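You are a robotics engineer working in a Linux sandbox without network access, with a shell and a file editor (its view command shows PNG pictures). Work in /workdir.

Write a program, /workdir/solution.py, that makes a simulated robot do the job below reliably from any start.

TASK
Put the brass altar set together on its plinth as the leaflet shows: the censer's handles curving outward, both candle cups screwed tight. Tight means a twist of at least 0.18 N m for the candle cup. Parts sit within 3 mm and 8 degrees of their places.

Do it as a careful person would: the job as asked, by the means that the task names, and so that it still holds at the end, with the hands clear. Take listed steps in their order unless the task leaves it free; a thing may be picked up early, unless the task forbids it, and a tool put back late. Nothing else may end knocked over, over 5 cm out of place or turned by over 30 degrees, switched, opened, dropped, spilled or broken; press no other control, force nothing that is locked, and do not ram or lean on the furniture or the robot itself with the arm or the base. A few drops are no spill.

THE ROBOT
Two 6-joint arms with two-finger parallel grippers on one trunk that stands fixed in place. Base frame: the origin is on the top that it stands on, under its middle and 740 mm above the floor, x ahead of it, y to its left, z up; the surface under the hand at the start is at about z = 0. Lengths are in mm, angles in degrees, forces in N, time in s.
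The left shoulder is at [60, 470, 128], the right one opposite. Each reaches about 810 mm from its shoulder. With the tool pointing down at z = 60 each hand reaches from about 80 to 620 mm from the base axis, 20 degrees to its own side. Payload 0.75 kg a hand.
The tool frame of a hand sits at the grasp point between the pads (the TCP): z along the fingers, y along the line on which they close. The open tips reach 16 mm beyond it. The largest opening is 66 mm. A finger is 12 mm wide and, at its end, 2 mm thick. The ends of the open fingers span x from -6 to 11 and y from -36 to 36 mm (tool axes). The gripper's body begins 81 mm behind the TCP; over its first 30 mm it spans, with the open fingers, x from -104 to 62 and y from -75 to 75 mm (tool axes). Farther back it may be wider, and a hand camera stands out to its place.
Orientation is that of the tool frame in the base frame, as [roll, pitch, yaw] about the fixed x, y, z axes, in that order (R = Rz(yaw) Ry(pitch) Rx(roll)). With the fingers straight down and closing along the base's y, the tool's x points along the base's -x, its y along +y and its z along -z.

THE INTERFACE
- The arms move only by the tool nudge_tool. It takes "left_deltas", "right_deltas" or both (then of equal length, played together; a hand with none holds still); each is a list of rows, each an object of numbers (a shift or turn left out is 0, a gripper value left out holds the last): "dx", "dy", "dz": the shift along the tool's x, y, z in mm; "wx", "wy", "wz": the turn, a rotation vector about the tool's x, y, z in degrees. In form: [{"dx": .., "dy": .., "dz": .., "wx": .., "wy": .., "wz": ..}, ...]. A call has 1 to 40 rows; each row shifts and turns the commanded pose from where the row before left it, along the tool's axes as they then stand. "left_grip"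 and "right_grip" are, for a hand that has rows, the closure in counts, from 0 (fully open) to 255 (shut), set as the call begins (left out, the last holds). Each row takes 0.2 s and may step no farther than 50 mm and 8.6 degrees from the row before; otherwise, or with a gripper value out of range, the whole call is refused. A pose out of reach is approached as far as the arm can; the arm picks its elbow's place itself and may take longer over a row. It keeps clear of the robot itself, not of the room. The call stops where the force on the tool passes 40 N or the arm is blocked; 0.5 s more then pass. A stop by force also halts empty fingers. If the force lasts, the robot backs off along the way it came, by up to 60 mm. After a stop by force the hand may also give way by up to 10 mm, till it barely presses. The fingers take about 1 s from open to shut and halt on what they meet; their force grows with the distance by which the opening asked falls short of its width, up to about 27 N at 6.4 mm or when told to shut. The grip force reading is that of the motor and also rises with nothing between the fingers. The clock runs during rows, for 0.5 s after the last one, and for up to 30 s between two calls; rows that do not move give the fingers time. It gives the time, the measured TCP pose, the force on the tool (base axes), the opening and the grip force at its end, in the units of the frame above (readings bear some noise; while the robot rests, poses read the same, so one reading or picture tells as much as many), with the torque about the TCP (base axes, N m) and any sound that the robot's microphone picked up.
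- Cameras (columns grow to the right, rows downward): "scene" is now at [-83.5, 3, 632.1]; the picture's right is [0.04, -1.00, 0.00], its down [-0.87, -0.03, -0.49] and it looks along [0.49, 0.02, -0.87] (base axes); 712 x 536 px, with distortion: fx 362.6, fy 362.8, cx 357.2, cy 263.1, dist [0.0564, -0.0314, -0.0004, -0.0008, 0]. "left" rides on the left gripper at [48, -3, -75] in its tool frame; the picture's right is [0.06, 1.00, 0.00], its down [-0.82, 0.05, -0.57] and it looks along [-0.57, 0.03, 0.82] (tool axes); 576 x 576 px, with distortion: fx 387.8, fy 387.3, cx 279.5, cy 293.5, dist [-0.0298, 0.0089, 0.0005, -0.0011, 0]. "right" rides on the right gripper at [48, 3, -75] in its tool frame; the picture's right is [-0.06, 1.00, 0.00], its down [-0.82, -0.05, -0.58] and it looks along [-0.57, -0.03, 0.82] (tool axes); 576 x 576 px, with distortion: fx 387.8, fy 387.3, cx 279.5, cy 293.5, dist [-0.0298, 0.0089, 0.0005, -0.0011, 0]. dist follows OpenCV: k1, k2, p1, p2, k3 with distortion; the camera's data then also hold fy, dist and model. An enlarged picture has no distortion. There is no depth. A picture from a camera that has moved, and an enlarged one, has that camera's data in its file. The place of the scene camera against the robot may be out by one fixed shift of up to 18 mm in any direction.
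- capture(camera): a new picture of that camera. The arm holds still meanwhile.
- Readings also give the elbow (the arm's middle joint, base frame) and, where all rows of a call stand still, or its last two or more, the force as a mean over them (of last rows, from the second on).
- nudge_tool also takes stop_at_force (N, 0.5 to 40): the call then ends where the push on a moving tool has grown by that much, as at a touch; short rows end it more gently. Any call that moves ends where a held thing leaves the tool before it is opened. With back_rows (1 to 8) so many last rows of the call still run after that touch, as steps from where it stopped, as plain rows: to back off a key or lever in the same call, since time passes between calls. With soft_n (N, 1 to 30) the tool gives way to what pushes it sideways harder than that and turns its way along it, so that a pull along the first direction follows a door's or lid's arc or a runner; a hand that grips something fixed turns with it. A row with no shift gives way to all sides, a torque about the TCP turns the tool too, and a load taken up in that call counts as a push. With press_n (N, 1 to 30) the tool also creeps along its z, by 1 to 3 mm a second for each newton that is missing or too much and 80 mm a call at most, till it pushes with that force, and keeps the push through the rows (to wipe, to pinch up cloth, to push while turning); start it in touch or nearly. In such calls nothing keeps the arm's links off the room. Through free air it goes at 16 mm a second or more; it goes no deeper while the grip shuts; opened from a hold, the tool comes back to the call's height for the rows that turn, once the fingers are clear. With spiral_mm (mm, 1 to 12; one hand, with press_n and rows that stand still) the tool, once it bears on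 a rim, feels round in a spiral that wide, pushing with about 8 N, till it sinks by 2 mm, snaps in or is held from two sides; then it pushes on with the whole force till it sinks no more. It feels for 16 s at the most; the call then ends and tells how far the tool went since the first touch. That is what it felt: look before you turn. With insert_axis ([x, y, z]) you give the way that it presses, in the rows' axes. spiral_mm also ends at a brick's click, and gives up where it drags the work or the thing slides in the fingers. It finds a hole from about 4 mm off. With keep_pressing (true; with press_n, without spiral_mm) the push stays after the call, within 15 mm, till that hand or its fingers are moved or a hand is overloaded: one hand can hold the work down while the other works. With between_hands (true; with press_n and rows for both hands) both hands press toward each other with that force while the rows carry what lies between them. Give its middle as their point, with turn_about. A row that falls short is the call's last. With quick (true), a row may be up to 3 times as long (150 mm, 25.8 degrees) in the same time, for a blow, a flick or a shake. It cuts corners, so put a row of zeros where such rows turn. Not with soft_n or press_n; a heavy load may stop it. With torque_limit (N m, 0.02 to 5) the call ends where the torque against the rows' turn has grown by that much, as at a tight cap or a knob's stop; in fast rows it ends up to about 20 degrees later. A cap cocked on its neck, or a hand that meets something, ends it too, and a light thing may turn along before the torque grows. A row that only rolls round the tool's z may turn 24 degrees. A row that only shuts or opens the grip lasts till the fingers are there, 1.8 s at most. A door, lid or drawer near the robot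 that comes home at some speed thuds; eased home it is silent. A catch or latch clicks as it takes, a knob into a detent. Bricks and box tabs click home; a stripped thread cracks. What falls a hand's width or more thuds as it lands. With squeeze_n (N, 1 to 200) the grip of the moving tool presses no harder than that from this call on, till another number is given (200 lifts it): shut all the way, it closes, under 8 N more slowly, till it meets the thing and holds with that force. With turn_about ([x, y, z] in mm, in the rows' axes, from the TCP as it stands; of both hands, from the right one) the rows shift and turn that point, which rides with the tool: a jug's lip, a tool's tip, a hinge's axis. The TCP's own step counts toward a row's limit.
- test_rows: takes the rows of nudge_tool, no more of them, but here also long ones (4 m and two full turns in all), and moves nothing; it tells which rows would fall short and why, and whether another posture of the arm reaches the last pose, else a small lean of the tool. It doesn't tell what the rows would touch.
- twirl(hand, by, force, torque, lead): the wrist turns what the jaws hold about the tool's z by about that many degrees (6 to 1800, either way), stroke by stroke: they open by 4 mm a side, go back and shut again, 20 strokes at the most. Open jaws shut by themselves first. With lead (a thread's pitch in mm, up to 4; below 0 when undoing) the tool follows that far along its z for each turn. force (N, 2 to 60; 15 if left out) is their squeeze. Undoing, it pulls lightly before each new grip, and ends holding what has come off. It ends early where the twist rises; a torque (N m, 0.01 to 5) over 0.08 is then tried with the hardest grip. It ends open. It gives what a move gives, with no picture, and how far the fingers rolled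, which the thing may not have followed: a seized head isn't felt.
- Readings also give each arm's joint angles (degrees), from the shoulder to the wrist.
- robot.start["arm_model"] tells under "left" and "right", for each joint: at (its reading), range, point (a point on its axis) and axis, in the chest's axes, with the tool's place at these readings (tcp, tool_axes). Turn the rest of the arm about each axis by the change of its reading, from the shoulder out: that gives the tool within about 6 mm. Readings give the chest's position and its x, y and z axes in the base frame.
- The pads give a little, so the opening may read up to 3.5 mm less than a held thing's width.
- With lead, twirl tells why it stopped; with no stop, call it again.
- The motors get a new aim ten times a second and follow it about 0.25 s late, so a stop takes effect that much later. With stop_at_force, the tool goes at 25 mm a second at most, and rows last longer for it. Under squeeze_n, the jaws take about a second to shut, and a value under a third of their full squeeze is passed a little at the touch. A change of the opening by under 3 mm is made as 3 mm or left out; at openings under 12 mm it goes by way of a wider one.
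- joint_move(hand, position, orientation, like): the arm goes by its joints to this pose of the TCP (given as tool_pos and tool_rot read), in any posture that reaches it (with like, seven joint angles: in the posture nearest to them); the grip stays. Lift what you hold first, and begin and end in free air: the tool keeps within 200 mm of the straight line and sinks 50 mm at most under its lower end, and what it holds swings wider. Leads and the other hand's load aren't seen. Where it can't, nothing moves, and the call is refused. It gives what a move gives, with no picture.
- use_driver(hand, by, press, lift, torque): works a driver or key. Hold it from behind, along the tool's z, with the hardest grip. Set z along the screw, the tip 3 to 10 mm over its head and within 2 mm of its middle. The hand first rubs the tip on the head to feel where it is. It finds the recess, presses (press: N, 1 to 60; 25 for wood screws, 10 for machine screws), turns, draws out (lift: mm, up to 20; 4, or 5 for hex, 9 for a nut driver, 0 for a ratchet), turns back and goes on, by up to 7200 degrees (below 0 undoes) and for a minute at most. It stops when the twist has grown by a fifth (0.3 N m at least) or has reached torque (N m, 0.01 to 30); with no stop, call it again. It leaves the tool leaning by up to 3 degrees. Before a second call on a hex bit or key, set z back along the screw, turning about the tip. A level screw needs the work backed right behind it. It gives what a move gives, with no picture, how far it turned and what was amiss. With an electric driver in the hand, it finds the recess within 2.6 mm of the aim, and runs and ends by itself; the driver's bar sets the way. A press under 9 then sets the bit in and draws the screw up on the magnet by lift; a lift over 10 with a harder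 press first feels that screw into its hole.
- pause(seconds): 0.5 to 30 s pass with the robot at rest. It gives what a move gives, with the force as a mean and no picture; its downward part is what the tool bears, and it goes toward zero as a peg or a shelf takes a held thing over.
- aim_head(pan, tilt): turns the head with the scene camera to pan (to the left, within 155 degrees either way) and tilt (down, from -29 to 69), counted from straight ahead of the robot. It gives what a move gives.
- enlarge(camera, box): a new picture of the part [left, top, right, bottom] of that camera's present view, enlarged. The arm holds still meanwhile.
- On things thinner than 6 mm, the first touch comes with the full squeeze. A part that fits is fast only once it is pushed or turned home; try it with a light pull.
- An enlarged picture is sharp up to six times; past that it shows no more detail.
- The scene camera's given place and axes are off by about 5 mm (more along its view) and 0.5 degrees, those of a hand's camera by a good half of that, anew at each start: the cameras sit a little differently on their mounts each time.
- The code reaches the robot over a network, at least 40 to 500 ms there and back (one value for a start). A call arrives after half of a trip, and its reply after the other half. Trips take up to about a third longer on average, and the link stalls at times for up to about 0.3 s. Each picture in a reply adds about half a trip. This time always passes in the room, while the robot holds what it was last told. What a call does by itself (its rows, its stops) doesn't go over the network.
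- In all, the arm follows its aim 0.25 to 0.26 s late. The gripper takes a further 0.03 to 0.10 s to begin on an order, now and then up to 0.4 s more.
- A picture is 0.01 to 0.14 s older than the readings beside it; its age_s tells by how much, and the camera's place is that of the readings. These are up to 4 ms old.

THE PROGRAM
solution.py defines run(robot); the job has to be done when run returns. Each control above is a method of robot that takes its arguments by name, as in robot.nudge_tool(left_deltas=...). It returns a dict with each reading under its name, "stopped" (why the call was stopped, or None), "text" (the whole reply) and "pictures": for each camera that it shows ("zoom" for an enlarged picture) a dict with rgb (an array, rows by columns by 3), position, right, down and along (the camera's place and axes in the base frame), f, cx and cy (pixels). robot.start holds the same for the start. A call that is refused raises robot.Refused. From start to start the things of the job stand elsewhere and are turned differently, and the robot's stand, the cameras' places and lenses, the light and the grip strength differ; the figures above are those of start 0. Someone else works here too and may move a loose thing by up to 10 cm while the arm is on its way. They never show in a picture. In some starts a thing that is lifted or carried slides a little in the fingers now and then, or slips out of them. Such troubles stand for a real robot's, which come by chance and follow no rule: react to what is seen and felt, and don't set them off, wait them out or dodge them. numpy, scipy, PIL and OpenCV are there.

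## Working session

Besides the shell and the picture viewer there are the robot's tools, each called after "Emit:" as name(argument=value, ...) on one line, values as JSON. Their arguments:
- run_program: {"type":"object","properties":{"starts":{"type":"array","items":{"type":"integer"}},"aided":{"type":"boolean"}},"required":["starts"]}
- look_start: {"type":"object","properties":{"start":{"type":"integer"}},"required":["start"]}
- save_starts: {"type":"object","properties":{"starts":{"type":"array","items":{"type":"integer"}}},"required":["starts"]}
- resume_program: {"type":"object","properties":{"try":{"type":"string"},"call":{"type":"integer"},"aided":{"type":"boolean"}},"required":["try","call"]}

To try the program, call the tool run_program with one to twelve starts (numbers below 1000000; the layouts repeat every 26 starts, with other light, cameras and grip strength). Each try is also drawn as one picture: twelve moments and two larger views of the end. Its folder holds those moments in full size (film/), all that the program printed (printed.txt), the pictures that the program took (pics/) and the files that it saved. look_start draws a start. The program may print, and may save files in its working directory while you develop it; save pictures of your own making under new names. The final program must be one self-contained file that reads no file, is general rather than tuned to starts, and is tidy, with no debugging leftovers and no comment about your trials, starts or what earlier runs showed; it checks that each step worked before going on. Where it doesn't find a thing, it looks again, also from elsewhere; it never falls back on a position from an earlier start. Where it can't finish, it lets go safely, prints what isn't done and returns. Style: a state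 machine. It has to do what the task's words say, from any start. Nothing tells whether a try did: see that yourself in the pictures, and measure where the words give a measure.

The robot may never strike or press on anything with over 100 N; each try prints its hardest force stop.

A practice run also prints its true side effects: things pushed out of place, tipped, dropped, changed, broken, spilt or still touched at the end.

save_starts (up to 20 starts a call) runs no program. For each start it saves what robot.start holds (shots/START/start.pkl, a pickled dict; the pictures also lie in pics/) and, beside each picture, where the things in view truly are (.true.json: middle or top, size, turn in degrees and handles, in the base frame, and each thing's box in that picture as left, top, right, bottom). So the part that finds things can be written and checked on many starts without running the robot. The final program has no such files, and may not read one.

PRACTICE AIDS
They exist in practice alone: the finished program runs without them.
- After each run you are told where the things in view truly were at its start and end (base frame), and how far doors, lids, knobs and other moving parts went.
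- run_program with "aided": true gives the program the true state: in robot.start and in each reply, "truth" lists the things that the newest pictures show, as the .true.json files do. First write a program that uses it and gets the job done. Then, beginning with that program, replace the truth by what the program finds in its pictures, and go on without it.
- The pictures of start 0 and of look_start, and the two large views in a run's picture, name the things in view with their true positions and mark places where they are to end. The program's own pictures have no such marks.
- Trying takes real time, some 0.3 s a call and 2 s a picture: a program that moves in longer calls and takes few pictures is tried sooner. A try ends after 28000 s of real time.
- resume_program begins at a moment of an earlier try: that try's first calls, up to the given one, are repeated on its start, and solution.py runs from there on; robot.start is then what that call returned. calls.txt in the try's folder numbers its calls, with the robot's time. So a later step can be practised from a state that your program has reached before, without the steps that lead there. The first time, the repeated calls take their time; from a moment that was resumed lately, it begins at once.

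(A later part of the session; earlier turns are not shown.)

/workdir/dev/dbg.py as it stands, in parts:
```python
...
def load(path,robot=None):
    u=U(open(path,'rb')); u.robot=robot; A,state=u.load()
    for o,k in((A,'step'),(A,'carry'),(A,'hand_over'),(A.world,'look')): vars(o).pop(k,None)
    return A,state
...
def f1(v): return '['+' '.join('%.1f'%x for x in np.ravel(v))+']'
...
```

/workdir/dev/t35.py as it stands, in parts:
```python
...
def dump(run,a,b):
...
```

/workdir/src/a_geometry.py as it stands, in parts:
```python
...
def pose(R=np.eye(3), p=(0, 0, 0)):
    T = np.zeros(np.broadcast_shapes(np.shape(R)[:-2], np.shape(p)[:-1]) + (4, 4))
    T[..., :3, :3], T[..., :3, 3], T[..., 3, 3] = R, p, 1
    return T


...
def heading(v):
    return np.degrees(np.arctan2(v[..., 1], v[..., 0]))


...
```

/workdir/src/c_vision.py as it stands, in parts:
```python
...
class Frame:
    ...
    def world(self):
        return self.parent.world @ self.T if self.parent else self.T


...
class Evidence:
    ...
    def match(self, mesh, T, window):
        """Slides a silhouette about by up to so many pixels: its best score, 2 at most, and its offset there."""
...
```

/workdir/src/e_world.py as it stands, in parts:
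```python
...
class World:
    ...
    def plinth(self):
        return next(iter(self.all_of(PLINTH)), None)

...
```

```bash
cd /workdir && cat src/e_world.py
```

```text
from d_arm import *


# ---------------------------------------------------------------- what is where

CAMERA_POLE = Body(Mesh("black", skin([lathe([(r, z)], 12)[0] + (x, 0, 0) for r, x, z in (
    (60, 0, 0), (60, 0, 20), (38, -9, 21), (38, -200, 450))]), spacing=15), np.eye(4))
PLINTH_TOP = 26.0
ON_THE_TABLE = (0.0, 0.0, 0.15, 0.25, 0.25, 0.0)
FALLEN = (0.0, 0.0, 1.5, 7.0, 7.0, 0.0)
PERCHED = (0.0, 0.0, 8.0, 10.0, 10.0, 0.0)
SHOVED_SIGMA = (35.0, 35.0, 0.0, 0.0, 0.0, 6.0)
MISFIT_SIGMA = (1.5, 1.5, 0.0, 0.0, 0.0, 1.0)
UNWATCHED_SIGMA = np.array([2.0, 2.0, 0.0, 0.0, 0.0, 3.0])
NUDGED_SIGMA = (0.4, 0.4, 0.0, 0.0, 0.0, 0.1)
SEATED_SIGMA = (0.4, 0.4, 2.0, 1.5, 1.5, 2.0)
RELEASED_SIGMA = np.array([1.0, 1.0, 2.0, 1.5, 1.5, 2.0])
RATTLE_SIGMA = (0.25, 0.25, 0.1, 0.2, 0.2, 0.4)
PICTURE_SIGMA = (0.1, 0.1, 0.1, 0.04, 0.04, 0.04)
Guess = namedtuple("Guess", "score kind pose")


class Thing(Body):
    """A thing that pictures have shown; quality tells how well it matched them."""

    def __init__(self, kind, T):
        super().__init__(kind.mesh, T)
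        self.kind, self.quality = kind, 0.0


def overlap(a, b):
    """Whether two bodies come close as seen from above."""
    if np.linalg.norm((a.middle - b.middle)[:2]) > a.mesh.radius + b.mesh.radius:
        return False
    first, second = (apply(body.world, body.mesh.cloud)[:, :2] for body in (a, b))
    return KDTree(second).query(first[::5])[0].min() < 3


def nearest_copy(kind, wanted, present):
    """The pose that looks like the wanted one and takes the least turn from the present one."""
    if kind.round:
        return pose(swing(present[:3, 2], wanted[:3, 2]) @ present[:3, :3], wanted[:3, 3])
    copies = wanted @ kind.copies
    return copies[np.argmin(gap(copies, present)[1])]


class World:
    """The arms, the things on the table, and the looking that keeps track of them."""

    def __init__(self, robot):
        self.robot, self.belief = robot, Belief()
        self.arms = [Arm(robot, side, self.belief) for side in ("left", "right")]
        stand = Frame(np.eye(4))
        self.head = Frame(np.eye(4), stand)
        self.eye = Camera(robot, "scene", np.eye(4), self.head)
        self.belief.reset(stand, (8, 8, 8, 0.05, 0.05, 0.05))
        self.belief.reset(self.eye, (4, 4, 6, 0.5, 0.5, 0.5))
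        self.things, self.seated = [], {}

    @property
    def bodies(self):
        return self.things + [body for arm in self.arms for body in arm.bodies] + [CAMERA_POLE]

    @property
    def plinth(self):
        return next(iter(self.all_of(PLINTH)), None)

    def all_of(self, kind):
        return [thing for thing in self.things if thing.kind is kind]

    def loose(self, kind=None):
        return [thing for thing in self.things if thing.parent is None and thing.kind in ([kind] if kind else PARTS)]

    def perched(self, thing):
        """Whether a part may be lying on something else."""
        others = [other for other in self.things if other is not thing and other.kind is not LEAFLET]
        return thing.kind in PARTS and any(overlap(thing, other) for other in others)

    def add(self, kind, T):
        thing = Thing(kind, T)
        steady = any(angle_between(T[2, :3], rest[2, :3]) < 5 for rest in kind.steady)
        sigma = PERCHED if self.perched(thing) else ON_THE_TABLE if steady else FALLEN
        self.things.append(thing)
        self.belief.reset(thing, np.add(sigma, (15, 15, 0, 0, 0, 6)), pose(p=thing.middle))
        return thing

    def forget(self, thing):
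        """Drops a thing, and all that it bears, from what is known."""
        for other in [other for other in self.things if thing in other.chain()]:
            self.things.remove(other)
            self.belief.forget(other)
        self.seated = {name: part for name, part in self.seated.items() if part in self.things}

    def attach(self, thing, parent, T, sigma, axes=None):
        """Puts a thing at a pose in the world, from where it moves with the parent."""
        thing.parent, thing.T = parent, inverse(parent.world) @ T if parent else T
        self.belief.reset(thing, sigma, axes)

    def bearer(self, name):
        return self.seated[PLACES[name].bearer] if PLACES[name].bearer else self.plinth

    def seat(self, name):
        return self.bearer(name).world @ PLACES[name].seat

    def open_places(self, kind):
        """The empty places for a kind of part whose bearers are there."""
        return [name for name, place in PLACES.items() if place.kind is kind and name not in self.seated
                and self.plinth and place.bearer in (None, *self.seated)]

    def offset(self, name, part):
        """The shift and the turn of a part from a seat."""
        return to_twist(inverse(nearest_copy(part.kind, self.seat(name), part.world)) @ part.world)

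    def sits(self, name, part):
        """Whether a part is down in a seat, with no corner of its underside left on the rim."""
        T, mesh = from_twist(self.offset(name, part)), part.mesh
        highest = apply(T, mesh.vertices[mesh.vertices[:, 2] < 0.1])[:, 2].max()
        aside = np.hypot(*(apply(T, mesh.middle) - mesh.middle)[:2])
        return -3 - THREAD * (part.kind is CUP) < highest < 3 and aside < 5 and gap(T, np.eye(4))[1] < 10

    def engaged(self, part):
        """How far a part has to rise to be free of the seat that it may be in."""
        offsets = {name: self.offset(name, part) for name in self.open_places(part.kind)}
        return max([0] + [PLACES[name].depth - offset[2] for name, offset in offsets.items() if np.hypot(*offset[:2]) < 12])

    def take_in(self, name, part):
        """From now on the part is taken to be in the seat, which holds it sideways."""
        T = nearest_copy(part.kind, self.seat(name), part.world) @ shift(z=self.offset(name, part)[2])
        self.attach(part, self.bearer(name), T, SEATED_SIGMA)
        self.seated[name] = part

    # ------------------------------------------------------------ pictures

    def overview(self):
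        picture = self.robot.capture(camera="scene")["pictures"]["scene"]
        self.head.T = camera_pose(picture)
        return View(picture, self.eye)

    def look(self, views, watched, reach=None):
        """Corrects the belief from the views; tells which bodies they bear out, and what share of their inner edges."""
        for view in views:
            view.frame = Frame(np.eye(4), view.frame)
            self.belief.reset(view.frame, PICTURE_SIGMA)
        saved, seen = self.belief.save(), {}
        sightings = [(view, body) for body in watched for view in views if view.shows(body)]
        while sightings:
            fit = Fit(self.belief, sightings, self.bodies, reach)
            outlines = {body: fit.agreement(body) for _, body in sightings}
            shares = {body: share for body, (share, count) in outlines.items() if count >= 10}
            worst = min(shares, key=shares.get, default=None)
            if worst is None or shares[worst] > 0.5:
                inner = {body: fit.agreement(body, outline=False) for body in outlines}
                seen = {body: share if count > 30 else 1.0 for body, (share, count) in inner.items()
                        if body in shares or share > 0.5 and count > 30}
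                break
            self.belief.restore(saved)
            sightings = [(view, body) for view, body in sightings if body is not worst]
        for view in views:
            self.belief.forget(view.frame)
        return seen

    def look_closely(self, views, part):
        """Looks at a loose part, and tells what share of its inner edges the views bear out.

        A dish has much the same outline either way up, so both ways are tried, with a leaning to the upright one."""
        self.belief.loosen(part, UNWATCHED_SIGMA * (2 if part.kind is DISH else 1), pose(p=part.middle))
        if part.kind is DISH:
            saved, merits, rests = self.belief.save(), [], [part.T, part.T @ DISH.fallen[0]]
            for rest in rests:
                part.T = rest
                merits.append(self.look(views, [part]).get(part, 0) + 0.18 * rest[2, 2])
                self.belief.restore(saved)
            part.T = rests[np.argmax(merits)]
        return self.look(views, [part]).get(part, 0)

    def look_at_set(self, views, parts):
        """Looks at the plinth, what is on it and some parts, which are sought more widely if they are not seen."""
        for thing in [self.plinth, *self.seated.values()]:
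            self.belief.loosen(thing, RATTLE_SIGMA if thing.parent else NUDGED_SIGMA)
        watched = dict.fromkeys([*parts, self.plinth, *self.seated.values()])
        seen = self.look(views, watched)
        missed = [part for part in parts if part not in seen]
        for part in missed:
            self.belief.loosen(part, RELEASED_SIGMA * 2.5)
        return self.look(views, watched) if missed else seen

    def locate_camera(self, arm):
        """Finds how a hand's camera sits on its mount from where it sees the dark fingers at two openings."""
        shifts = np.mgrid[-12:13:1.5, -12:13:1.5, -15:16:1.5].reshape(3, -1).T
        views, scores = {}, np.zeros(len(shifts))
        for opening in (20.4, FULL_OPENING):
            arm.grip(opening)
            view = views[arm.opening] = arm.camera.view()
            for finger in arm.fingers[:2]:
                points, normals, outline = edge_samples(view, finger, arm.fingers)
                pixels = view.pixels(apply(inverse(arm.camera.world) @ finger.world, points[outline]) - shifts[:, None])
                inside, outside = (view.sample(pixels + side * normals[outline]).max(2) + 12 for side in (-5, 5))
                scores += np.tanh(np.log(outside / inside) / 0.3).sum(1)
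        arm.camera.move(np.r_[shifts[scores.argmax()], 0, 0, 0])
        for opening, view in views.items():
            arm.place_fingers(opening)
            self.look([view], arm.fingers[:2], 7)

    # ------------------------------------------------------------ finding things

    def survey(self, view):
        """Identifies what is new in a view."""
        if not self.all_of(LEAFLET):
            self.find_leaflet(view)
        for kind in (PLINTH, BLOCK):
            for blob in [] if self.all_of(kind) else self.evidence(view, kind.mesh.material).blobs(600)[:2]:
                if self.identify(view, blob, [kind]):
                    break
        tried = []
        for _ in range(30):
            blobs = [blob for blob in self.evidence(view, "brass").blobs(150)
                     if not any(np.abs(blob.mean(0) - pixel).max() < 2 for pixel in tried)]
            if not blobs or all(len(self.all_of(kind)) >= kind.count for kind in PARTS):
                break
            tried.append(blobs[0].mean(0))
            part = self.identify(view, blobs[0], PARTS)
            for name in self.open_places(part.kind) if part else []:
                if self.sits(name, part):
                    self.take_in(name, part)

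    def drop_vanished(self, view):
        """Forgets the things that a view no longer shows where they were, and tells which."""
        things = self.loose() + self.all_of(BLOCK) + list(self.seated.values())
        vanished = [thing for thing in things if self.support(view, thing) < (0.25 if thing.parent else 0.4)]
        for thing in vanished:
            self.forget(thing)
        return vanished

    def follow_plinth(self, view):
        """Makes sure of the plinth's place, in case it has been moved."""
        for sigma in (NUDGED_SIGMA, SHOVED_SIGMA):
            self.belief.loosen(self.plinth, sigma)
            if self.plinth in self.look([view], [self.plinth, *self.seated.values()]):
                return
        self.forget(self.plinth)

    def evidence(self, view, material, zoom=1.0):
        """What the view shows of a material, apart from the known bodies."""
        hiding = [body for body in self.bodies if body.mesh.material in (material, "black", "brass", "paper")]
        evidence = Evidence(view, material, hiding, min(1.0, zoom))
        if material != "brass":
            evidence.tone[Evidence(view, "brass", [], evidence.zoom).tone > 0.45] = 0
        return evidence

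    def support(self, view, thing):
        """How much of a thing's colour the view shows where the thing should be visible."""
        points = apply(thing.world, thing.mesh.sparse)
        pixels = view.project(points)
        pixels = pixels[view.holds(pixels)]
        index = view.cast(self.bodies, pixels)[0]
        columns, rows = np.round(pixels[index == self.bodies.index(thing)]).astype(int).T
        tones = cv2.dilate(view.tones[thing.mesh.material], np.ones((3, 3)))[rows, columns]
        tones = tones[(tones > 0) | (view.tones["grey"][rows, columns] < 0)]
        return tones.mean() if len(tones) > 0.3 * len(points) else 1.0

    def find_leaflet(self, view):
        """The leaflet stands facing the robot. It is as pale as the wall, so it is found by the edges of its lower part."""
        half, front = LEAFLET.mesh.high[:2]
        lower = np.linspace((-half, front - 3, 5), (half, front - 3, 5), 15)
        side = np.linspace((half, front - 3, 5), (half, front - 28, 44), 6)
        edges = np.vstack([lower, side, side * (-1, 1, 1)])
        inward = np.repeat([(0, -6, 9), (-9, 0, 0), (9, 0, 0)], (15, 6, 6), axis=0)
        x, y, yaw = np.mgrid[440:780:8, -200:340:8, 82:99:4].reshape(3, -1)
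        poses, tone = shift(x, y) @ spin("z", yaw), self.evidence(view, "paper").tone
        pixels = (view.project(points @ poses[:, :3, :3].transpose(0, 2, 1) + poses[:, None, :3, 3])
                  for points in (edges + inward, edges - inward))
        inside, outside = (cv2.remap(tone, places.astype(np.float32), None, cv2.INTER_LINEAR) for places in pixels)
        scores = np.mean(inside - outside, axis=1)
        if scores.max() > 0.5:
            view = copy.copy(view)
            view.frame = Frame(view.frame.world)
            Fit(self.belief, [(view, self.add(LEAFLET, poses[scores.argmax()]))], self.bodies, 7)

    def identify(self, view, blob, kinds):
        """Finds the kind and pose that best explain a patch of colour, and adds that thing."""
        points = view.on_level(blob, 20)
        extent = np.linalg.norm(points - points.mean(0), axis=1).max()
        close = view.camera.closeup(points.mean(0), extent + 50)
        missing = [kind for kind in kinds if kind in PARTS and len(self.all_of(kind)) < kind.count]
        guesses = self.guesses(close, view, blob, {kind: kind.steady for kind in kinds})
        guesses += self.guesses(close, view, blob, {kind: kind.fallen for kind in missing}, 0.03)
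        if all(guess.score < 0.75 for guess in guesses):
            guesses += self.guesses(close, view, blob, {kind: kind.tumbled for kind in missing}, 0.08)
        best = max(guesses, key=lambda guess: guess.score, default=None)
        if best is None or best.score < 0.55:
            return None
        thing, _ = self.add_fitted(close, best)
        thing.quality = best.score
        if len(self.all_of(best.kind)) > best.kind.count:
            self.forget(min(self.loose(best.kind), key=lambda part: part.quality))
        return thing if thing in self.things else None

    def guesses(self, close, view, blob, rests, handicap=0.0):
        """The likeliest few ways in which things can lie to give that silhouette, given some rests for each kind."""
        points = view.on_level(blob, 20)
        scale = close.scale(points.mean(0))
        extent = np.linalg.norm(points - points.mean(0), axis=1).max()
        over_plinth = self.plinth and np.all(np.abs(
            apply(inverse(self.plinth.world), view.on_level(blob.mean(0), PLINTH_TOP + 10))) < PLINTH.mesh.high + 15)
        found = []
        for kind in rests:
            evidence = self.evidence(close, kind.mesh.material, min(1.0, 45 / extent) / scale)
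            for T in map(self.seat, self.open_places(kind)):
                found.append(Guess(evidence.match(kind.mesh, T, 3 * scale)[0], kind, T))
            for rest, floor in itertools.product(rests[kind], (0, PLINTH_TOP) if over_plinth else (0,)):
                rest = shift(z=floor) @ rest
                height = apply(rest, kind.mesh.middle)[2]
                x, y, _ = view.on_level(blob.mean(0), height)
                pixel, tried = close.project((x, y, height)), []
                for yaw in range(0, 360 // len(kind.copies) if abs(rest[2, 2]) > 0.99 else 360, 15 if kind.round else 10):
                    T = shift(x, y) @ spin("z", yaw) @ rest
                    score, offset = evidence.match(kind.mesh, T, (18 + 0.7 * abs(extent - kind.mesh.radius)) * scale)
                    tried.append(Guess(score, kind, pose(p=close.on_level(pixel + offset, height) - (x, y, height)) @ T))
                scores = np.array([guess.score for guess in tried])
                peaks = (scores >= np.roll(scores, 1)) & (scores >= np.roll(scores, -1))
                found += itertools.compress(tried, peaks)
        found.sort(key=lambda guess: -guess.score)
        return [guess._replace(score=self.rate(close, guess) - handicap) for guess in found[:4]
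                if guess.score > max(0.5, found[0].score - 0.35)]

    def add_fitted(self, view, guess):
        """Adds a guess, fits it roughly and then finely, and slides it along the line of sight until the table bears it."""
        thing = self.add(guess.kind, guess.pose)
        for reach in (max(7, (3 + 0.06 * thing.mesh.radius) * view.scale(thing.middle)), 7):
            fit = Fit(self.belief, [(view, thing)], self.bodies, reach)
            self.belief.loosen(thing, MISFIT_SIGMA, pose(p=thing.middle))
        lowest, sight = apply(thing.world, thing.mesh.vertices)[:, 2].min(), thing.middle - view.frame.world[:3, 3]
        if thing.kind in PARTS and (lowest < 0 or not self.perched(thing)):
            thing.T = pose(p=-sight * lowest / sight[2]) @ thing.T
        return thing, fit

    def rate(self, view, guess):
        """How well a guess fits a view, from 0 to 1; the belief stays as it was."""
        saved = self.belief.save()
        evidence = self.evidence(view, guess.kind.mesh.material, 1.5 / view.scale(guess.pose[:3, 3]))
        thing, fit = self.add_fitted(view, guess)
        colour = evidence.match(thing.mesh, thing.world, 0)[0]
        score = 0.3 * fit.agreement()[0] + 0.2 * fit.agreement(outline=False)[0] + 0.25 * colour
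        self.things.remove(thing)
        self.belief.restore(saved)
        return score
```

```bash
cd /workdir && cat dev/sh.py; python dev/sh.py 032_start154 115_0 115_1 115_2 116_0 116_2 118_2
```

```text
from u import *
import glob
run=sorted(glob.glob('/workdir/runs/'+sys.argv[1]+'*'))[0]; ims=[]
for a in sys.argv[2:]:
    f=run+'/dbg/%03d_%s.jpg'%(int(a.split('_')[0]),a.split('_')[1] if '_' in a else '0'); ims.append(cv2.imread(f)[...,::-1])
sheet(ims,'/tmp/x.png',min(3,len(ims)),640 if len(ims)>2 else 800,.9)
```

View /tmp/x.png

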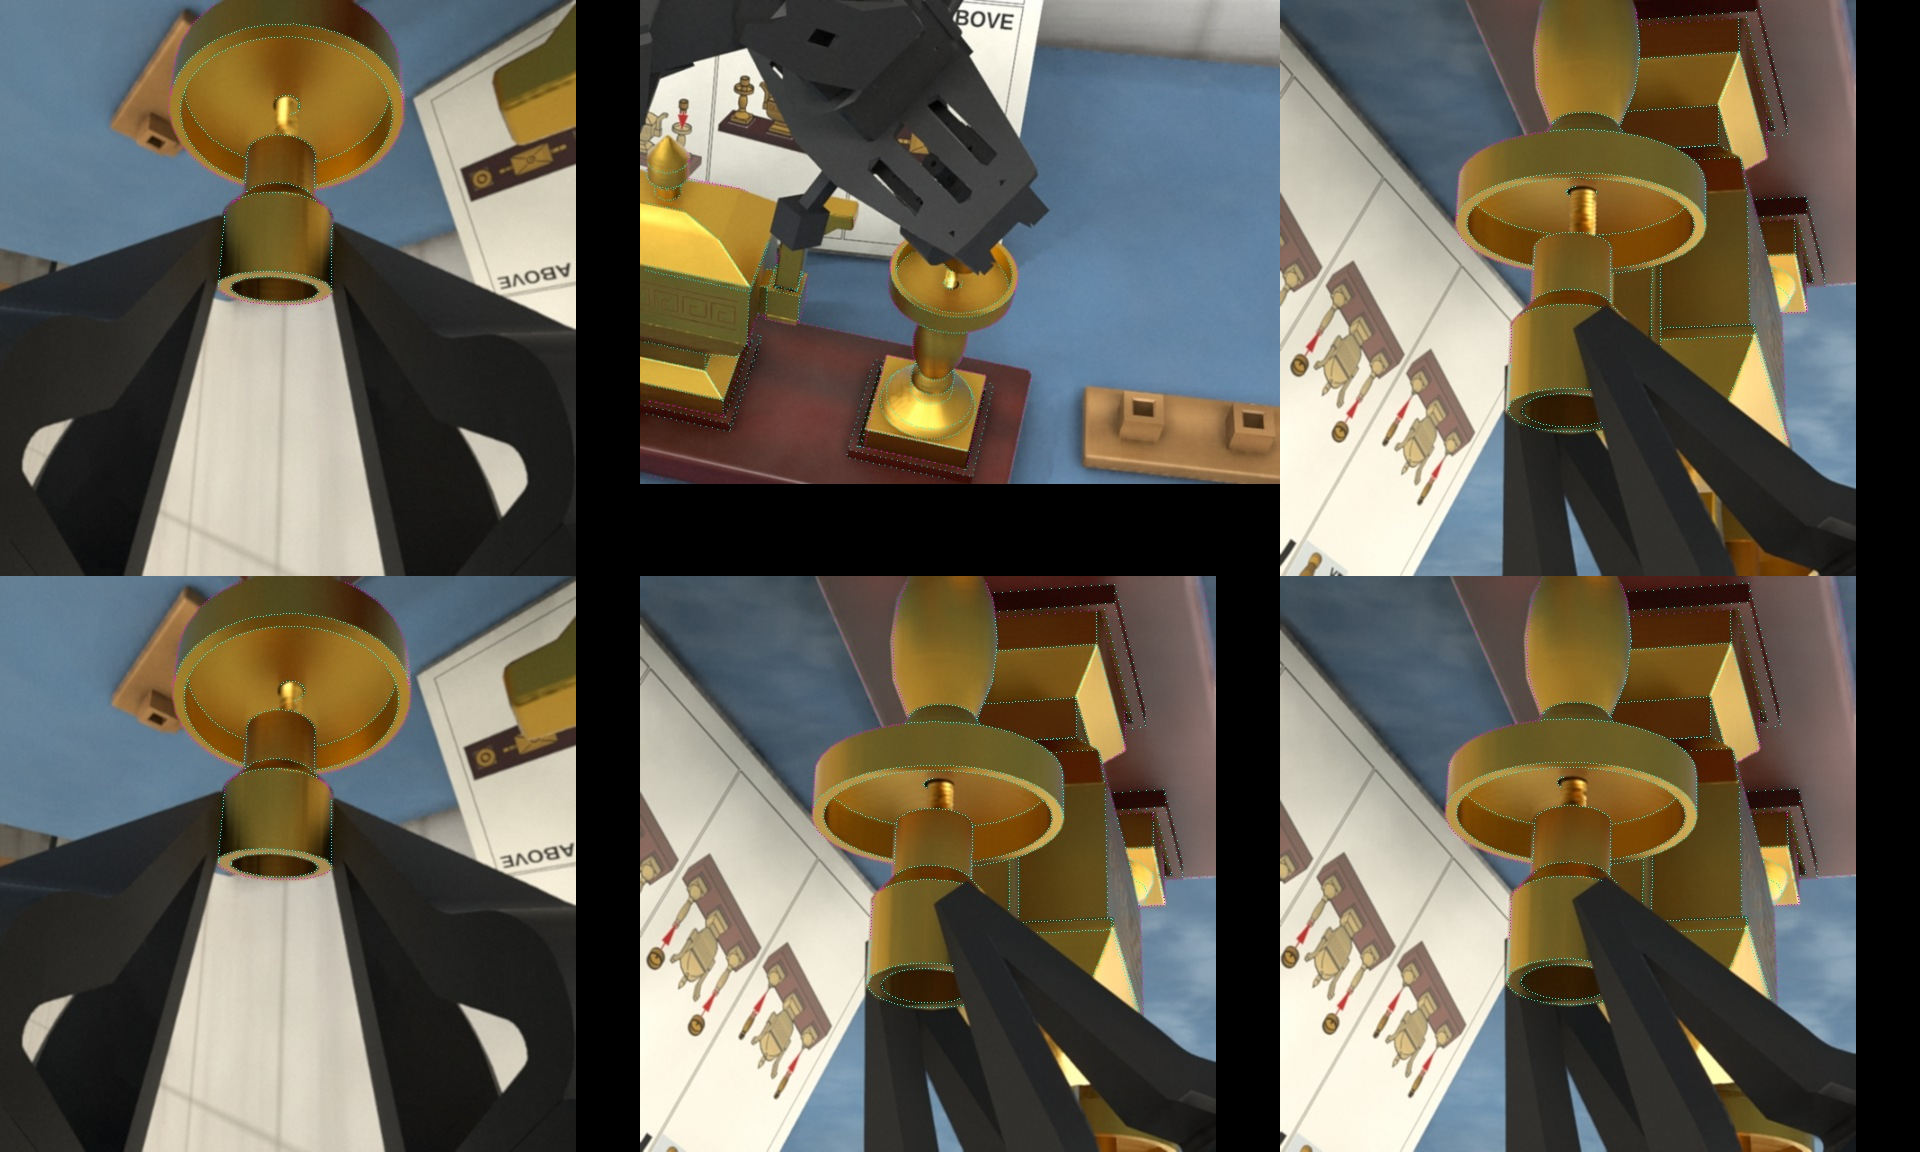

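```bash
cd /workdir && cat dev/t82.py; python dev/t82.py 032_start154 left 995 1020 | cut -c1-200; cat > dev/t104.py <<'E'
from dbg import *
A,st=load(glob.glob('/workdir/runs/'+sys.argv[1])[0]); w=A.world
print(st,f1(w.plinth.middle),heading(w.plinth.world[:3,0]))
for n in PLACES:
    if n in w.seated: print(n,f1(w.seated[n].middle))
for a in w.arms: print(a.side,f1(a.joints),f1(a.pose[:3,3]),'trim',f1(a.trim))
E
cd dev && python t104.py '032_start154/snap/0995_insert*'
```

```text
"""t82.py RUN side from to: the calls with the arm's readings"""
import pickle,glob,sys,numpy as np
L=pickle.load(open(glob.glob('/workdir/runs/'+sys.argv[1]+'*')[0]+'/log.pkl','rb')); s=sys.argv[2]
for i in range(int(sys.argv[3]),int(sys.argv[4])):
    n,k,r=L[i]
    if s+'_force' not in r or n in('capture','enlarge'): continue
    rows=k.get(s+'_deltas',[]); d=np.sum([[x.get(c,0) for c in('dx','dy','dz')] for x in rows],0).round(1) if rows else ''
    print(i,n[:5],len(rows),d,r[s+'_tool_pos'],r[s+'_tool_rot'],'J',r[s+'_joint angles'],'F',r[s+'_force'],r[s+'_opening'],(r.get('stopped') or '')[:60])
995 nudge 3 [5.4 1.  5.8] [439.2, -33.3, 168.8] [-174.9, 37.5, 134.5] J [52.8, 31.8, 0.0, 62.9, 0.8, 47.5, 5.3] F [-1.0, 2.7, 2.2] 25.9 
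996 nudge 3 [-12.3  -4.1 -19.6] [439.5, -33.6, 168.5] [-174.8, 37.9, 134.7] J [52.8, 31.7, 0.0, 63.3, 0.8, 46.9, 5.3] F [11.6, -14.4, 2.5] 25.9 
997 nudge 3 [16.1  1.9 22.1] [439.7, -33.7, 168.5] [-174.9, 38.1, 134.6] J [52.9, 31.7, 0.0, 63.5, 0.6, 46.6, 5.4] F [-0.4, 0.6, 7.0] 25.9 
1001 nudge 3 [-24.4  -3.  -32. ] [439.9, -33.9, 175.7] [-175.0, 38.0, 134.5] J [52.9, 31.6, 0.0, 62.1, 0.6, 48.0, 5.3] F [-0.8, 1.2, -7.4] 25.9 
1005 nudge 3 [17.4  1.4 22.8] [438.5, -34.1, 172.1] [-174.9, 36.7, 134.5] J [52.9, 32.3, 0.0, 61.2, 0.8, 49.5, 5.4] F [-6.8, 9.6, -2.6] 25.9 
1006 nudge 3 [ -8.8  -1.2 -17.1] [438.3, -34.6, 171.6] [-174.8, 37.0, 134.6] J [52.9, 32.3, 0.0, 61.4, 0.9, 49.1, 5.4] F [13.5, -16.7, 1.7] 25.9 
1007 nudge 3 [ 0.4 -0.3  0.6] [437.5, -34.4, 168.8] [-174.8, 36.8, 134.6] J [53.0, 32.2, 0.0, 62.0, 0.9, 48.7, 5.4] F [13.1, -16.0, 1.7] 25.9 
1008 nudge 3 [16.9  2.3 23.8] [438.6, -35.9, 168.5] [-174.7, 37.6, 134.6] J [53.0, 32.2, 0.0, 62.4, 0.8, 47.6, 5.4] F [4.1, -6.7, 10.6] 25.9 
1009 nudge 3 [0.7 3.4 0.2] [438.8, -36.0, 168.5] [-174.7, 37.7, 134.6] J [53.0, 32.2, 0.0, 62.4, 0.8, 47.5, 5.4] F [5.5, -8.3, 10.3] 25.9 
1013 nudge 3 [-25.3  -2.8 -31.4] [440.0, -34.5, 171.8] [-175.1, 37.5, 134.4] J [52.9, 32.1, 0.0, 61.8, 0.7, 48.3, 5.2] F [-0.2, -1.2, -8.6] 25.9 
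1017 nudge 2 [ 2.5 -2.7  0. ] [439.6, -34.7, 175.7] [-175.0, 37.8, 134.5] J [52.9, 31.9, 0.0, 61.7, 0.7, 48.4, 5.3] F [13.4, -16.5, 0.7] 25.9 
1018 nudge 2 [16.3  1.7 22.3] [438.3, -33.9, 172.9] [-175.0, 37.1, 134.4] J [52.9, 32.0, 0.0, 61.7, 0.7, 49.0, 5.4] F [-10.7, 13.7, -4.7] 25.9 
1019 nudge 3 [4.5 0.6 5.1] [438.1, -34.1, 169.8] [-175.2, 37.2, 134.3] J [53.0, 32.0, 0.0, 62.3, 0.5, 48.2, 5.5] F [1.7, -1.2, 4.8] 25.9 
insert [463.8 94.5 14.9] 82.2900614107084
first foot [445.2 -41.3 79.1]
second foot [481.7 228.0 79.5]
stand [464.0 94.1 42.9]
bowl [463.7 93.9 86.1]
lid [463.4 94.1 146.2]
first handle [453.9 23.8 121.9]
second handle [474.2 164.8 121.5]
first stem [445.4 -40.5 86.3]
second stem [481.4 227.9 86.0]
first dish [445.9 -40.5 122.3]
second dish [481.4 228.0 122.2]
second cup [481.9 228.3 140.0]
left [-52.9 31.6 62.4 -1.1 48.5 -4.9] [442.0 -39.1 172.1] trim [0.0 -0.1 -0.2 0.2 -0.2 -0.2 0.0 0.1 -0.5 -0.1 -0.3 -0.0]
right [-9.1 -23.5 104.2 11.3 98.9 -88.5] [299.2 -470.2 281.4] trim [-0.1 -0.0 -0.4 -0.1 0.3 -0.0 0.0 0.3 -0.5 -0.0 0.1 0.3]
```

```bash
cd /workdir; grep -n "depth\|PLACES" src/b_shapes.py | head -20
```

```text
56:def socket(x, outer, bottom, top, inner, depth):
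58:                 (inner, inner, top - 1.2), (inner, inner, top - depth)], x)
183:# (None for the plinth), and the part enters it from above over the given depth.
184:Place = namedtuple("Place", "kind bearer seat depth")
185:PLACES = {
```

```bash
cd /workdir && cat src/b_shapes.py | sed -n 60,202p
```

```text
# Where and along which line the fingers close, on what width, at what cost, and how far their tips pass the point.
Pinch = namedtuple("Pinch", "point closing width cost overlap", defaults=(0, 6))
Grasps = namedtuple("Grasps", "poses widths costs")
Handovers = namedtuple("Handovers", "gives takes turns costs")
X_AXIS, Y_AXIS = (1, 0, 0), (0, 1, 0)
UPRIGHT, UPSIDE_DOWN = np.eye(4), spin("y", 180)


class Kind:
    """A kind of thing: its shape, its symmetry, where it can be pinched and how it can lie."""

    def __init__(self, name, count, mesh, symmetry, pinches=(), steady=(UPRIGHT,), fallen=()):
        self.name, self.count, self.mesh, self.pinches = name, count, mesh, pinches
        self.round = symmetry is None
        self.copies = spin("z", np.linspace(0, 360, symmetry or 24, endpoint=False))
        tumbled = [spin("y", tilt) @ spin("z", turn) for tilt in np.arange(1, 11) * 18 for turn in np.linspace(
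            0, 360 / len(self.copies), 1 + int(15 * np.sin(np.radians(tilt)) / len(self.copies)), endpoint=False)]
        self.steady, self.fallen, self.tumbled = ([self.settled(T) for T in rests] for rests in (steady, fallen, tumbled))

    def settled(self, T):
        """The thing turned as in T and lying on the table with its middle over the origin."""
        x, y, _ = apply(T, self.mesh.middle)
        return shift(-x, -y, -apply(T, self.mesh.vertices)[:, 2].min()) @ T

    @cached_property
    def grasps(self):
        """The tool poses, in the part's frame, that the open hand can reach and at which only the pads touch it."""
        found = []
        for pinch, side, angle in itertools.product(self.pinches, (1, -1), range(0, 360, 10)):
            y = side * unit(pinch.closing)
            end_to_end = abs(y[2]) > 0.9
            if end_to_end and angle:
                continue
            z = rot(y * angle) @ unit(np.cross(y, np.cross(y, X_AXIS if end_to_end else UP)))
            T = pose(np.array([np.cross(y, z), y, z]).T, pinch.point) @ shift(-PINCH[0], 0, pinch.overlap - FINGERTIP)
            points, opened = apply(inverse(T), self.mesh.cloud), opening_for(pinch.width)
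            if (finger_distances(points, pinch.width, pinch.width).min() > -0.3 and hand_distances(points).min() > 10
                    and all(finger_distances(points + back * UP, opened, opened).min() > 2.5 for back in (10, 25, 45))):
                found.append((T, pinch.width, pinch.cost))
        return Grasps(*map(np.array, zip(*found)))

    @cached_property
    def handovers(self):
        """Pairs of grasps, the second from above, that two hands can have at once, with the part's turn between."""
        poses, widths, costs = self.grasps
        turns = spin("z", [90, 270]) if self.round else self.copies
        found = []
        gives, takes = np.flatnonzero(costs < 1), np.flatnonzero((costs < 1) & (poses[:, 2, 2] < -0.8))
        for give, take, turn in itertools.product(gives, takes, turns):
            T = inverse(poses[take]) @ inverse(turn) @ poses[give]
            if abs(T[1, 1]) < 0.1 and T[2, 2] < 0.2 and (give + take) % 2 == 0:
                fingers = np.vstack([mesh.cloud + (0, sign * y / 2, 0) for y in (widths[give], opening_for(widths[give]))
                                     for mesh, sign in zip(FINGER_ENDS + FINGER_ROOTS, (1, -1, 1, -1))])
                fingers, hand = apply(T, fingers[::3]), apply(T, HAND.cloud[::3])
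                room = finger_distances(np.vstack([fingers, hand]), widths[take], opening_for(widths[take])).min()
                if room > 5 and min(hand_distances(hand).min() - 15, hand_distances(fingers).min()) > 15:
                    found.append((give, take, turn, 5 / room))
        return Handovers(*map(np.array, zip(*found))) if found else None


PLINTH = Kind("plinth", 1, Mesh(
    "red wood", slab(370, 110, 24, 5), plinth_frame(-FRAME_PITCH, 52), plinth_frame(0, 72),
    plinth_frame(FRAME_PITCH, 52), spacing=4), 2)

BLOCK = Kind("handle block", 1, Mesh(
    "light wood", slab(110, 50, 10, 1), *(socket(x, 20.4, 10, 24, 9.9, 13) for x in (-28.2, 28.2))), 2)

LEAFLET = Kind("leaflet", 1, Mesh(
    "paper", stack([(0, -213, 213, -96, 96), (265, -213, 213, -76, -72)]), spacing=12), 1)

FOOT = Kind("candlestick foot", 2, Mesh(
    "brass", loft([(52, 52, 0), (52, 52, 16)]), lathe([(24, 16), (21.6, 21), (10.6, 26.8), (9, 33.5)], 32),
    lathe([(2.9, 33.5), (2.9, 107.5), (1.9, 109)], 16)),
    4, [Pinch((0, 0, 48), Y_AXIS, 6), Pinch((0, 0, 48), (1, 1, 0), 6, 0.1)],
    [UPRIGHT], [spin("y", 90), spin("y", 104.6)])

STAND = Kind("censer stand", 1, Mesh(
    "brass", loft([(72, 52, 0), (72, 52, 15.7), (48.2, 36.3, 26), (48.2, 36.3, 38), (40.2, 28.2, 38), (37.2, 25.2, 36.5),
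                   (37.2, 25.2, 26)])),
    2, [Pinch((0, 0, 33), Y_AXIS, 36), Pinch((0, 0, 33), X_AXIS, 48, 0.3), Pinch((0, 0, 8), Y_AXIS, 52, 0.9)],
    [UPRIGHT], [UPSIDE_DOWN, spin("x", 90), spin("x", 109), spin("y", 90), spin("y", 118)])

BOWL = Kind("censer bowl", 1, Mesh(
    "brass", loft([(36, 24, 0), (36, 24, 12), (48, 36, 12), (83, 51.6, 23.5), (94.3, 56.2, 36.3), (94.3, 56.2, 72),
                   (90.2, 52.1, 72), (90.2, 52.1, 36)]),
    *(socket(x, 16.1, 34.4, 54, 9.7, 16) for x in (-LUG_PITCH, LUG_PITCH)),
    *(loft([(5, 12, 34.4), (5, 12, 53.5)], x) for x in (-49.3, 49.3))),
    2, [Pinch((0, 0, 58), Y_AXIS, 56), Pinch((0, 0, 6), X_AXIS, 36, 0.5, 4), Pinch((0, 8, 5), X_AXIS, 36, 0.8, 4),
        Pinch((0, -8, 5), X_AXIS, 36, 0.8, 4)],
    [UPRIGHT], [UPSIDE_DOWN, spin("x", 59.6), spin("x", 79.8), spin("y", 35)])

LID = Kind("censer lid", 1, Mesh(
    "brass", loft([(88, 49, 0), (88, 49, 6), (96, 57.8, 6), (96, 57.8, 8.9), (59, 35.6, 23.2), (22, 20.4, 29.1)]),
    lathe([(5.9, 29.1), (5.9, 35.2), (9.4, 39.1), (9.6, 48), (0.9, 60.4)])),
    2, [Pinch((0, 0, 44), rot(UP * a) @ Y_AXIS, 19) for a in (0, 45, 90, 135)] + [Pinch((0, 0, 2), Y_AXIS, 49, 0.5, 3)],
    [UPRIGHT], [spin("x", 116), spin("y", 132)])

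HANDLE = Kind("censer handle", 2, Mesh(
    "brass", bent_bar([((5.7, 16), (-5.7, 16)), ((5.9, 46), (-5.7, 49)), ((18.8, 60.1), (10.5, 67)),
                       ((26.1, 60.5), (25.2, 67.9))], 11.6), loft([(9, 9, 0), (9, 9, 16)])),
    1, [Pinch((0, 0, 26), X_AXIS, 11.5, overlap=4), Pinch((4, 0, 53), Y_AXIS, 12), Pinch((0, 0, 38), X_AXIS, 11.5, 1, 4),
        Pinch((0, 0, 7), X_AXIS, 9, 1.5, 3), Pinch((7.8, 0, 56), (0.73, 0, -0.68), 10.8, 1.5, 2.5)],
    [spin("x", 90), spin("x", -90)], [spin("y", -90), spin("y", 70.4)])

STEM = Kind("candlestick stem", 2, Mesh(
    "brass", tube([(4.55, 0), (10.6, 0), (10.25, 4.2), (8, 8), (11.8, 18), (12.8, 28), (11.8, 38), (8, 48),
                   (10.25, 51.8), (10.6, 56), (4.55, 56), (3.5, 55), (3.5, 1)])),
    None, [Pinch((0, 0, 29), Y_AXIS, 25.3), Pinch((0, 0, 28), UP, 56, 1.5)],
    [UPRIGHT], [spin("y", 94)])

DISH = Kind("drip dish", 2, Mesh(
    "brass", tube([(4.5, 0), (16, 0), (29, 5.9), (29, 16), (26.4, 16), (26.4, 7.4), (3.5, 7.9), (3.5, 1)], 40)),
    None, [Pinch((0, 0, 11), Y_AXIS, 58), Pinch((0, 0, 9), Y_AXIS, 58, 0.5, 4.5)],
    [UPRIGHT], [UPSIDE_DOWN])

CUP = Kind("candle cup", 2, Mesh(
    "brass", lathe([(3.2, 12), (3.2, 1.1), (4.3, 0), (8.8, 0), (8.8, 13), (13.15, 18), (13.15, 36),
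                    (10.15, 36), (10.15, 20)])),
    None, [Pinch((0, 0, 26), Y_AXIS, 26.6), Pinch((0, 0, 18), UP, 36, 1.5)],
    [spin("y", 76), UPRIGHT], [UPSIDE_DOWN])

# A place takes one part of a kind. Its seat is given in the frame of the place that bears it
# (None for the plinth), and the part enters it from above over the given depth.
Place = namedtuple("Place", "kind bearer seat depth")
PLACES = {
    "first foot": Place(FOOT, None, shift(-FRAME_PITCH, 0, 24), 6),
    "second foot": Place(FOOT, None, shift(FRAME_PITCH, 0, 24), 6),
    "stand": Place(STAND, None, shift(z=24), 6),
    "bowl": Place(BOWL, "stand", shift(z=26), 12),
    "lid": Place(LID, "bowl", shift(z=66), 6),
    "first handle": Place(HANDLE, "bowl", shift(-LUG_PITCH, 0, 38) @ spin("z", 180), 16),
    "second handle": Place(HANDLE, "bowl", shift(LUG_PITCH, 0, 38), 16),
    "first stem": Place(STEM, "first foot", shift(z=33.5), 75.5),
    "second stem": Place(STEM, "second foot", shift(z=33.5), 75.5),
    "first dish": Place(DISH, "first foot", shift(z=89.5), 19.5),
    "second dish": Place(DISH, "second foot", shift(z=89.5), 19.5),
    "first cup": Place(CUP, "first foot", shift(z=100.4), 8.6),
    "second cup": Place(CUP, "second foot", shift(z=100.4), 8.6),
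}
# A cup's seat is where its thread begins; screwed tight, it sits this much lower.
THREAD = 2.9
PARTS = [FOOT, STAND, BOWL, LID, HANDLE, STEM, DISH, CUP]
```

```bash
cd /workdir && cat > dev/t105.py <<'E'
"""insert attempts: lateral misses along the tool's lean (outward +) and across"""
import glob,re,sys,pickle,collections,numpy as np
from scipy.spatial.transform import Rotation as R
rows=[]
for pat in sys.argv[1:]:
  for f in sorted(glob.glob(f'/workdir/runs/{pat}*/trace.txt')):
    try: L=pickle.load(open(f.replace('trace.txt','log.pkl'),'rb'))
    except Exception: continue
    cur=None; side=None; ins=None
    for l in open(f):
        m=re.match(r'\[(\d+) .*?\] (\w+) ?(.*)',l)
        if m:
            if ins is not None:
                ins['ok']=m[2]; rows.append(ins); ins=None
            if m[2]=='carry':
                g=re.match(r'seat:(\w)(\d+) (.*)',m[3]); side={'l':'left','r':'right'}[g[1]]; kind=g[3].split()[-1]; k=0
            elif m[2]=='insert':
                i=int(m[1])-1
                while side+'_tool_rot' not in L[i][2]: i-=1
                z=R.from_euler('xyz',L[i][2][side+'_tool_rot'],degrees=True).as_matrix()[:,2]; h=z[:2]/max(1e-6,np.hypot(*z[:2])); k+=1
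                ins=dict(run=f.split('/')[3],n=int(m[1]),kind=kind,k=k,lean=np.degrees(np.arccos(-z[2])),h=h,p=[],J=L[i][2][side+'_joint angles'],off=None)
        elif ins is not None and 'push' in l and ins['off'] is None:
            v=[float(x) for x in re.findall(r'-?\d+\.\d',l)]
            ins['p'].append((v[2],np.dot(v[3:5],ins['h']),np.dot(v[3:5],[-ins['h'][1],ins['h'][0]]),v[5]))
        elif ins is not None and 'offset' in l: ins['off']=[float(x) for x in re.findall(r'-?\d+\.\d',l)]
pickle.dump(rows,open('/tmp/ins.pkl','wb'))
for kind in('foot','stand','bowl','lid','handle','stem','dish','cup'):
    for lo,hi in((0,15),(15,30),(30,90)):
        r=[x for x in rows if x['kind']==kind and lo<=x['lean']<hi and x['p']]
        bad=[x for x in r if x['ok']=='align']
        if not r: continue
        last=np.array([x['p'][-1][1:3] for x in bad]).reshape(-1,2); first=np.array([x['p'][0][1:3] for x in r])
        print(f"{kind:7s}{lo:3d} n{len(r):3d} first tries {sum(x['k']==1 for x in r):3d} failed first {sum(x['k']==1 for x in bad):3d} all failed {len(bad):3d} first push",first.mean(0).round(1),first.std(0).round(1),'at failure',*( (last.mean(0).round(1),last.std(0).round(1)) if len(bad) else ()))
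E
python dev/t105.py 027 029 032
```

```text
foot     0 n 59 first tries  57 failed first   2 all failed   2 first push [-0.1  0.1] [0.8 0.7] at failure [1.  0.2] [0.1 0.9]
foot    15 n 14 first tries  14 failed first   0 all failed   0 first push [-0.2  0.1] [0.6 0.5] at failure
foot    30 n  1 first tries   1 failed first   0 all failed   0 first push [-0.6 -0.3] [0. 0.] at failure
stand    0 n 36 first tries  35 failed first   1 all failed   1 first push [-0.2  0. ] [0.6 0.7] at failure [0.8 1.5] [0. 0.]
stand   15 n  1 first tries   1 failed first   0 all failed   0 first push [-0.4 -0.2] [0. 0.] at failure
bowl     0 n 24 first tries  24 failed first   0 all failed   0 first push [-0.   0.1] [0.7 0.6] at failure
bowl    15 n 10 first tries  10 failed first   0 all failed   0 first push [-0.1 -0.1] [0.5 0.5] at failure
bowl    30 n  2 first tries   2 failed first   0 all failed   0 first push [-0.1  0.8] [0.3 0.3] at failure
lid      0 n 27 first tries  26 failed first   1 all failed   1 first push [-0.  -0.2] [0.6 0.9] at failure [ 0.7 -0.9] [0. 0.]
lid     15 n 10 first tries  10 failed first   0 all failed   0 first push [-0.2 -0.1] [0.6 0.4] at failure
handle   0 n 65 first tries  47 failed first   7 all failed  20 first push [-0.2  0.1] [0.6 0.6] at failure [-1.6 -0.2] [1.4 1.3]
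handle  15 n 31 first tries  23 failed first   1 all failed   9 first push [-0.2 -0.1] [0.4 0.7] at failure [-1.   1.2] [0.4 0.6]
handle  30 n 10 first tries   5 failed first   1 all failed   5 first push [0.  0.3] [0.7 0.6] at failure [0.4 1.3] [0.4 0.3]
stem     0 n 46 first tries  45 failed first   1 all failed   1 first push [-0. -0.] [0.7 0.6] at failure [0.5 1.6] [0. 0.]
stem    15 n 23 first tries  21 failed first   0 all failed   0 first push [-0.4  0.1] [0.6 0.7] at failure
stem    30 n  4 first tries   4 failed first   0 all failed   0 first push [-0.2  0.2] [0.7 0.5] at failure
dish     0 n 52 first tries  50 failed first   0 all failed   0 first push [-0.1  0.1] [0.7 0.6] at failure
dish    15 n 20 first tries  19 failed first   1 all failed   1 first push [-0.4  0.1] [0.5 0.6] at failure [1.6 0.2] [0. 0.]
dish    30 n  1 first tries   1 failed first   0 all failed   0 first push [0.4 0.2] [0. 0.] at failure
cup      0 n  1 first tries   1 failed first   0 all failed   0 first push [0.9 1.1] [0. 0.] at failure
cup     15 n  2 first tries   2 failed first   0 all failed   0 first push [-0.3  0.4] [0.1 0.6] at failure
cup     30 n109 first tries  69 failed first   6 all failed  38 first push [-0.1 -0.1] [0.6 0.7] at failure [ 1.4 -0.2] [0.7 0.8]
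```

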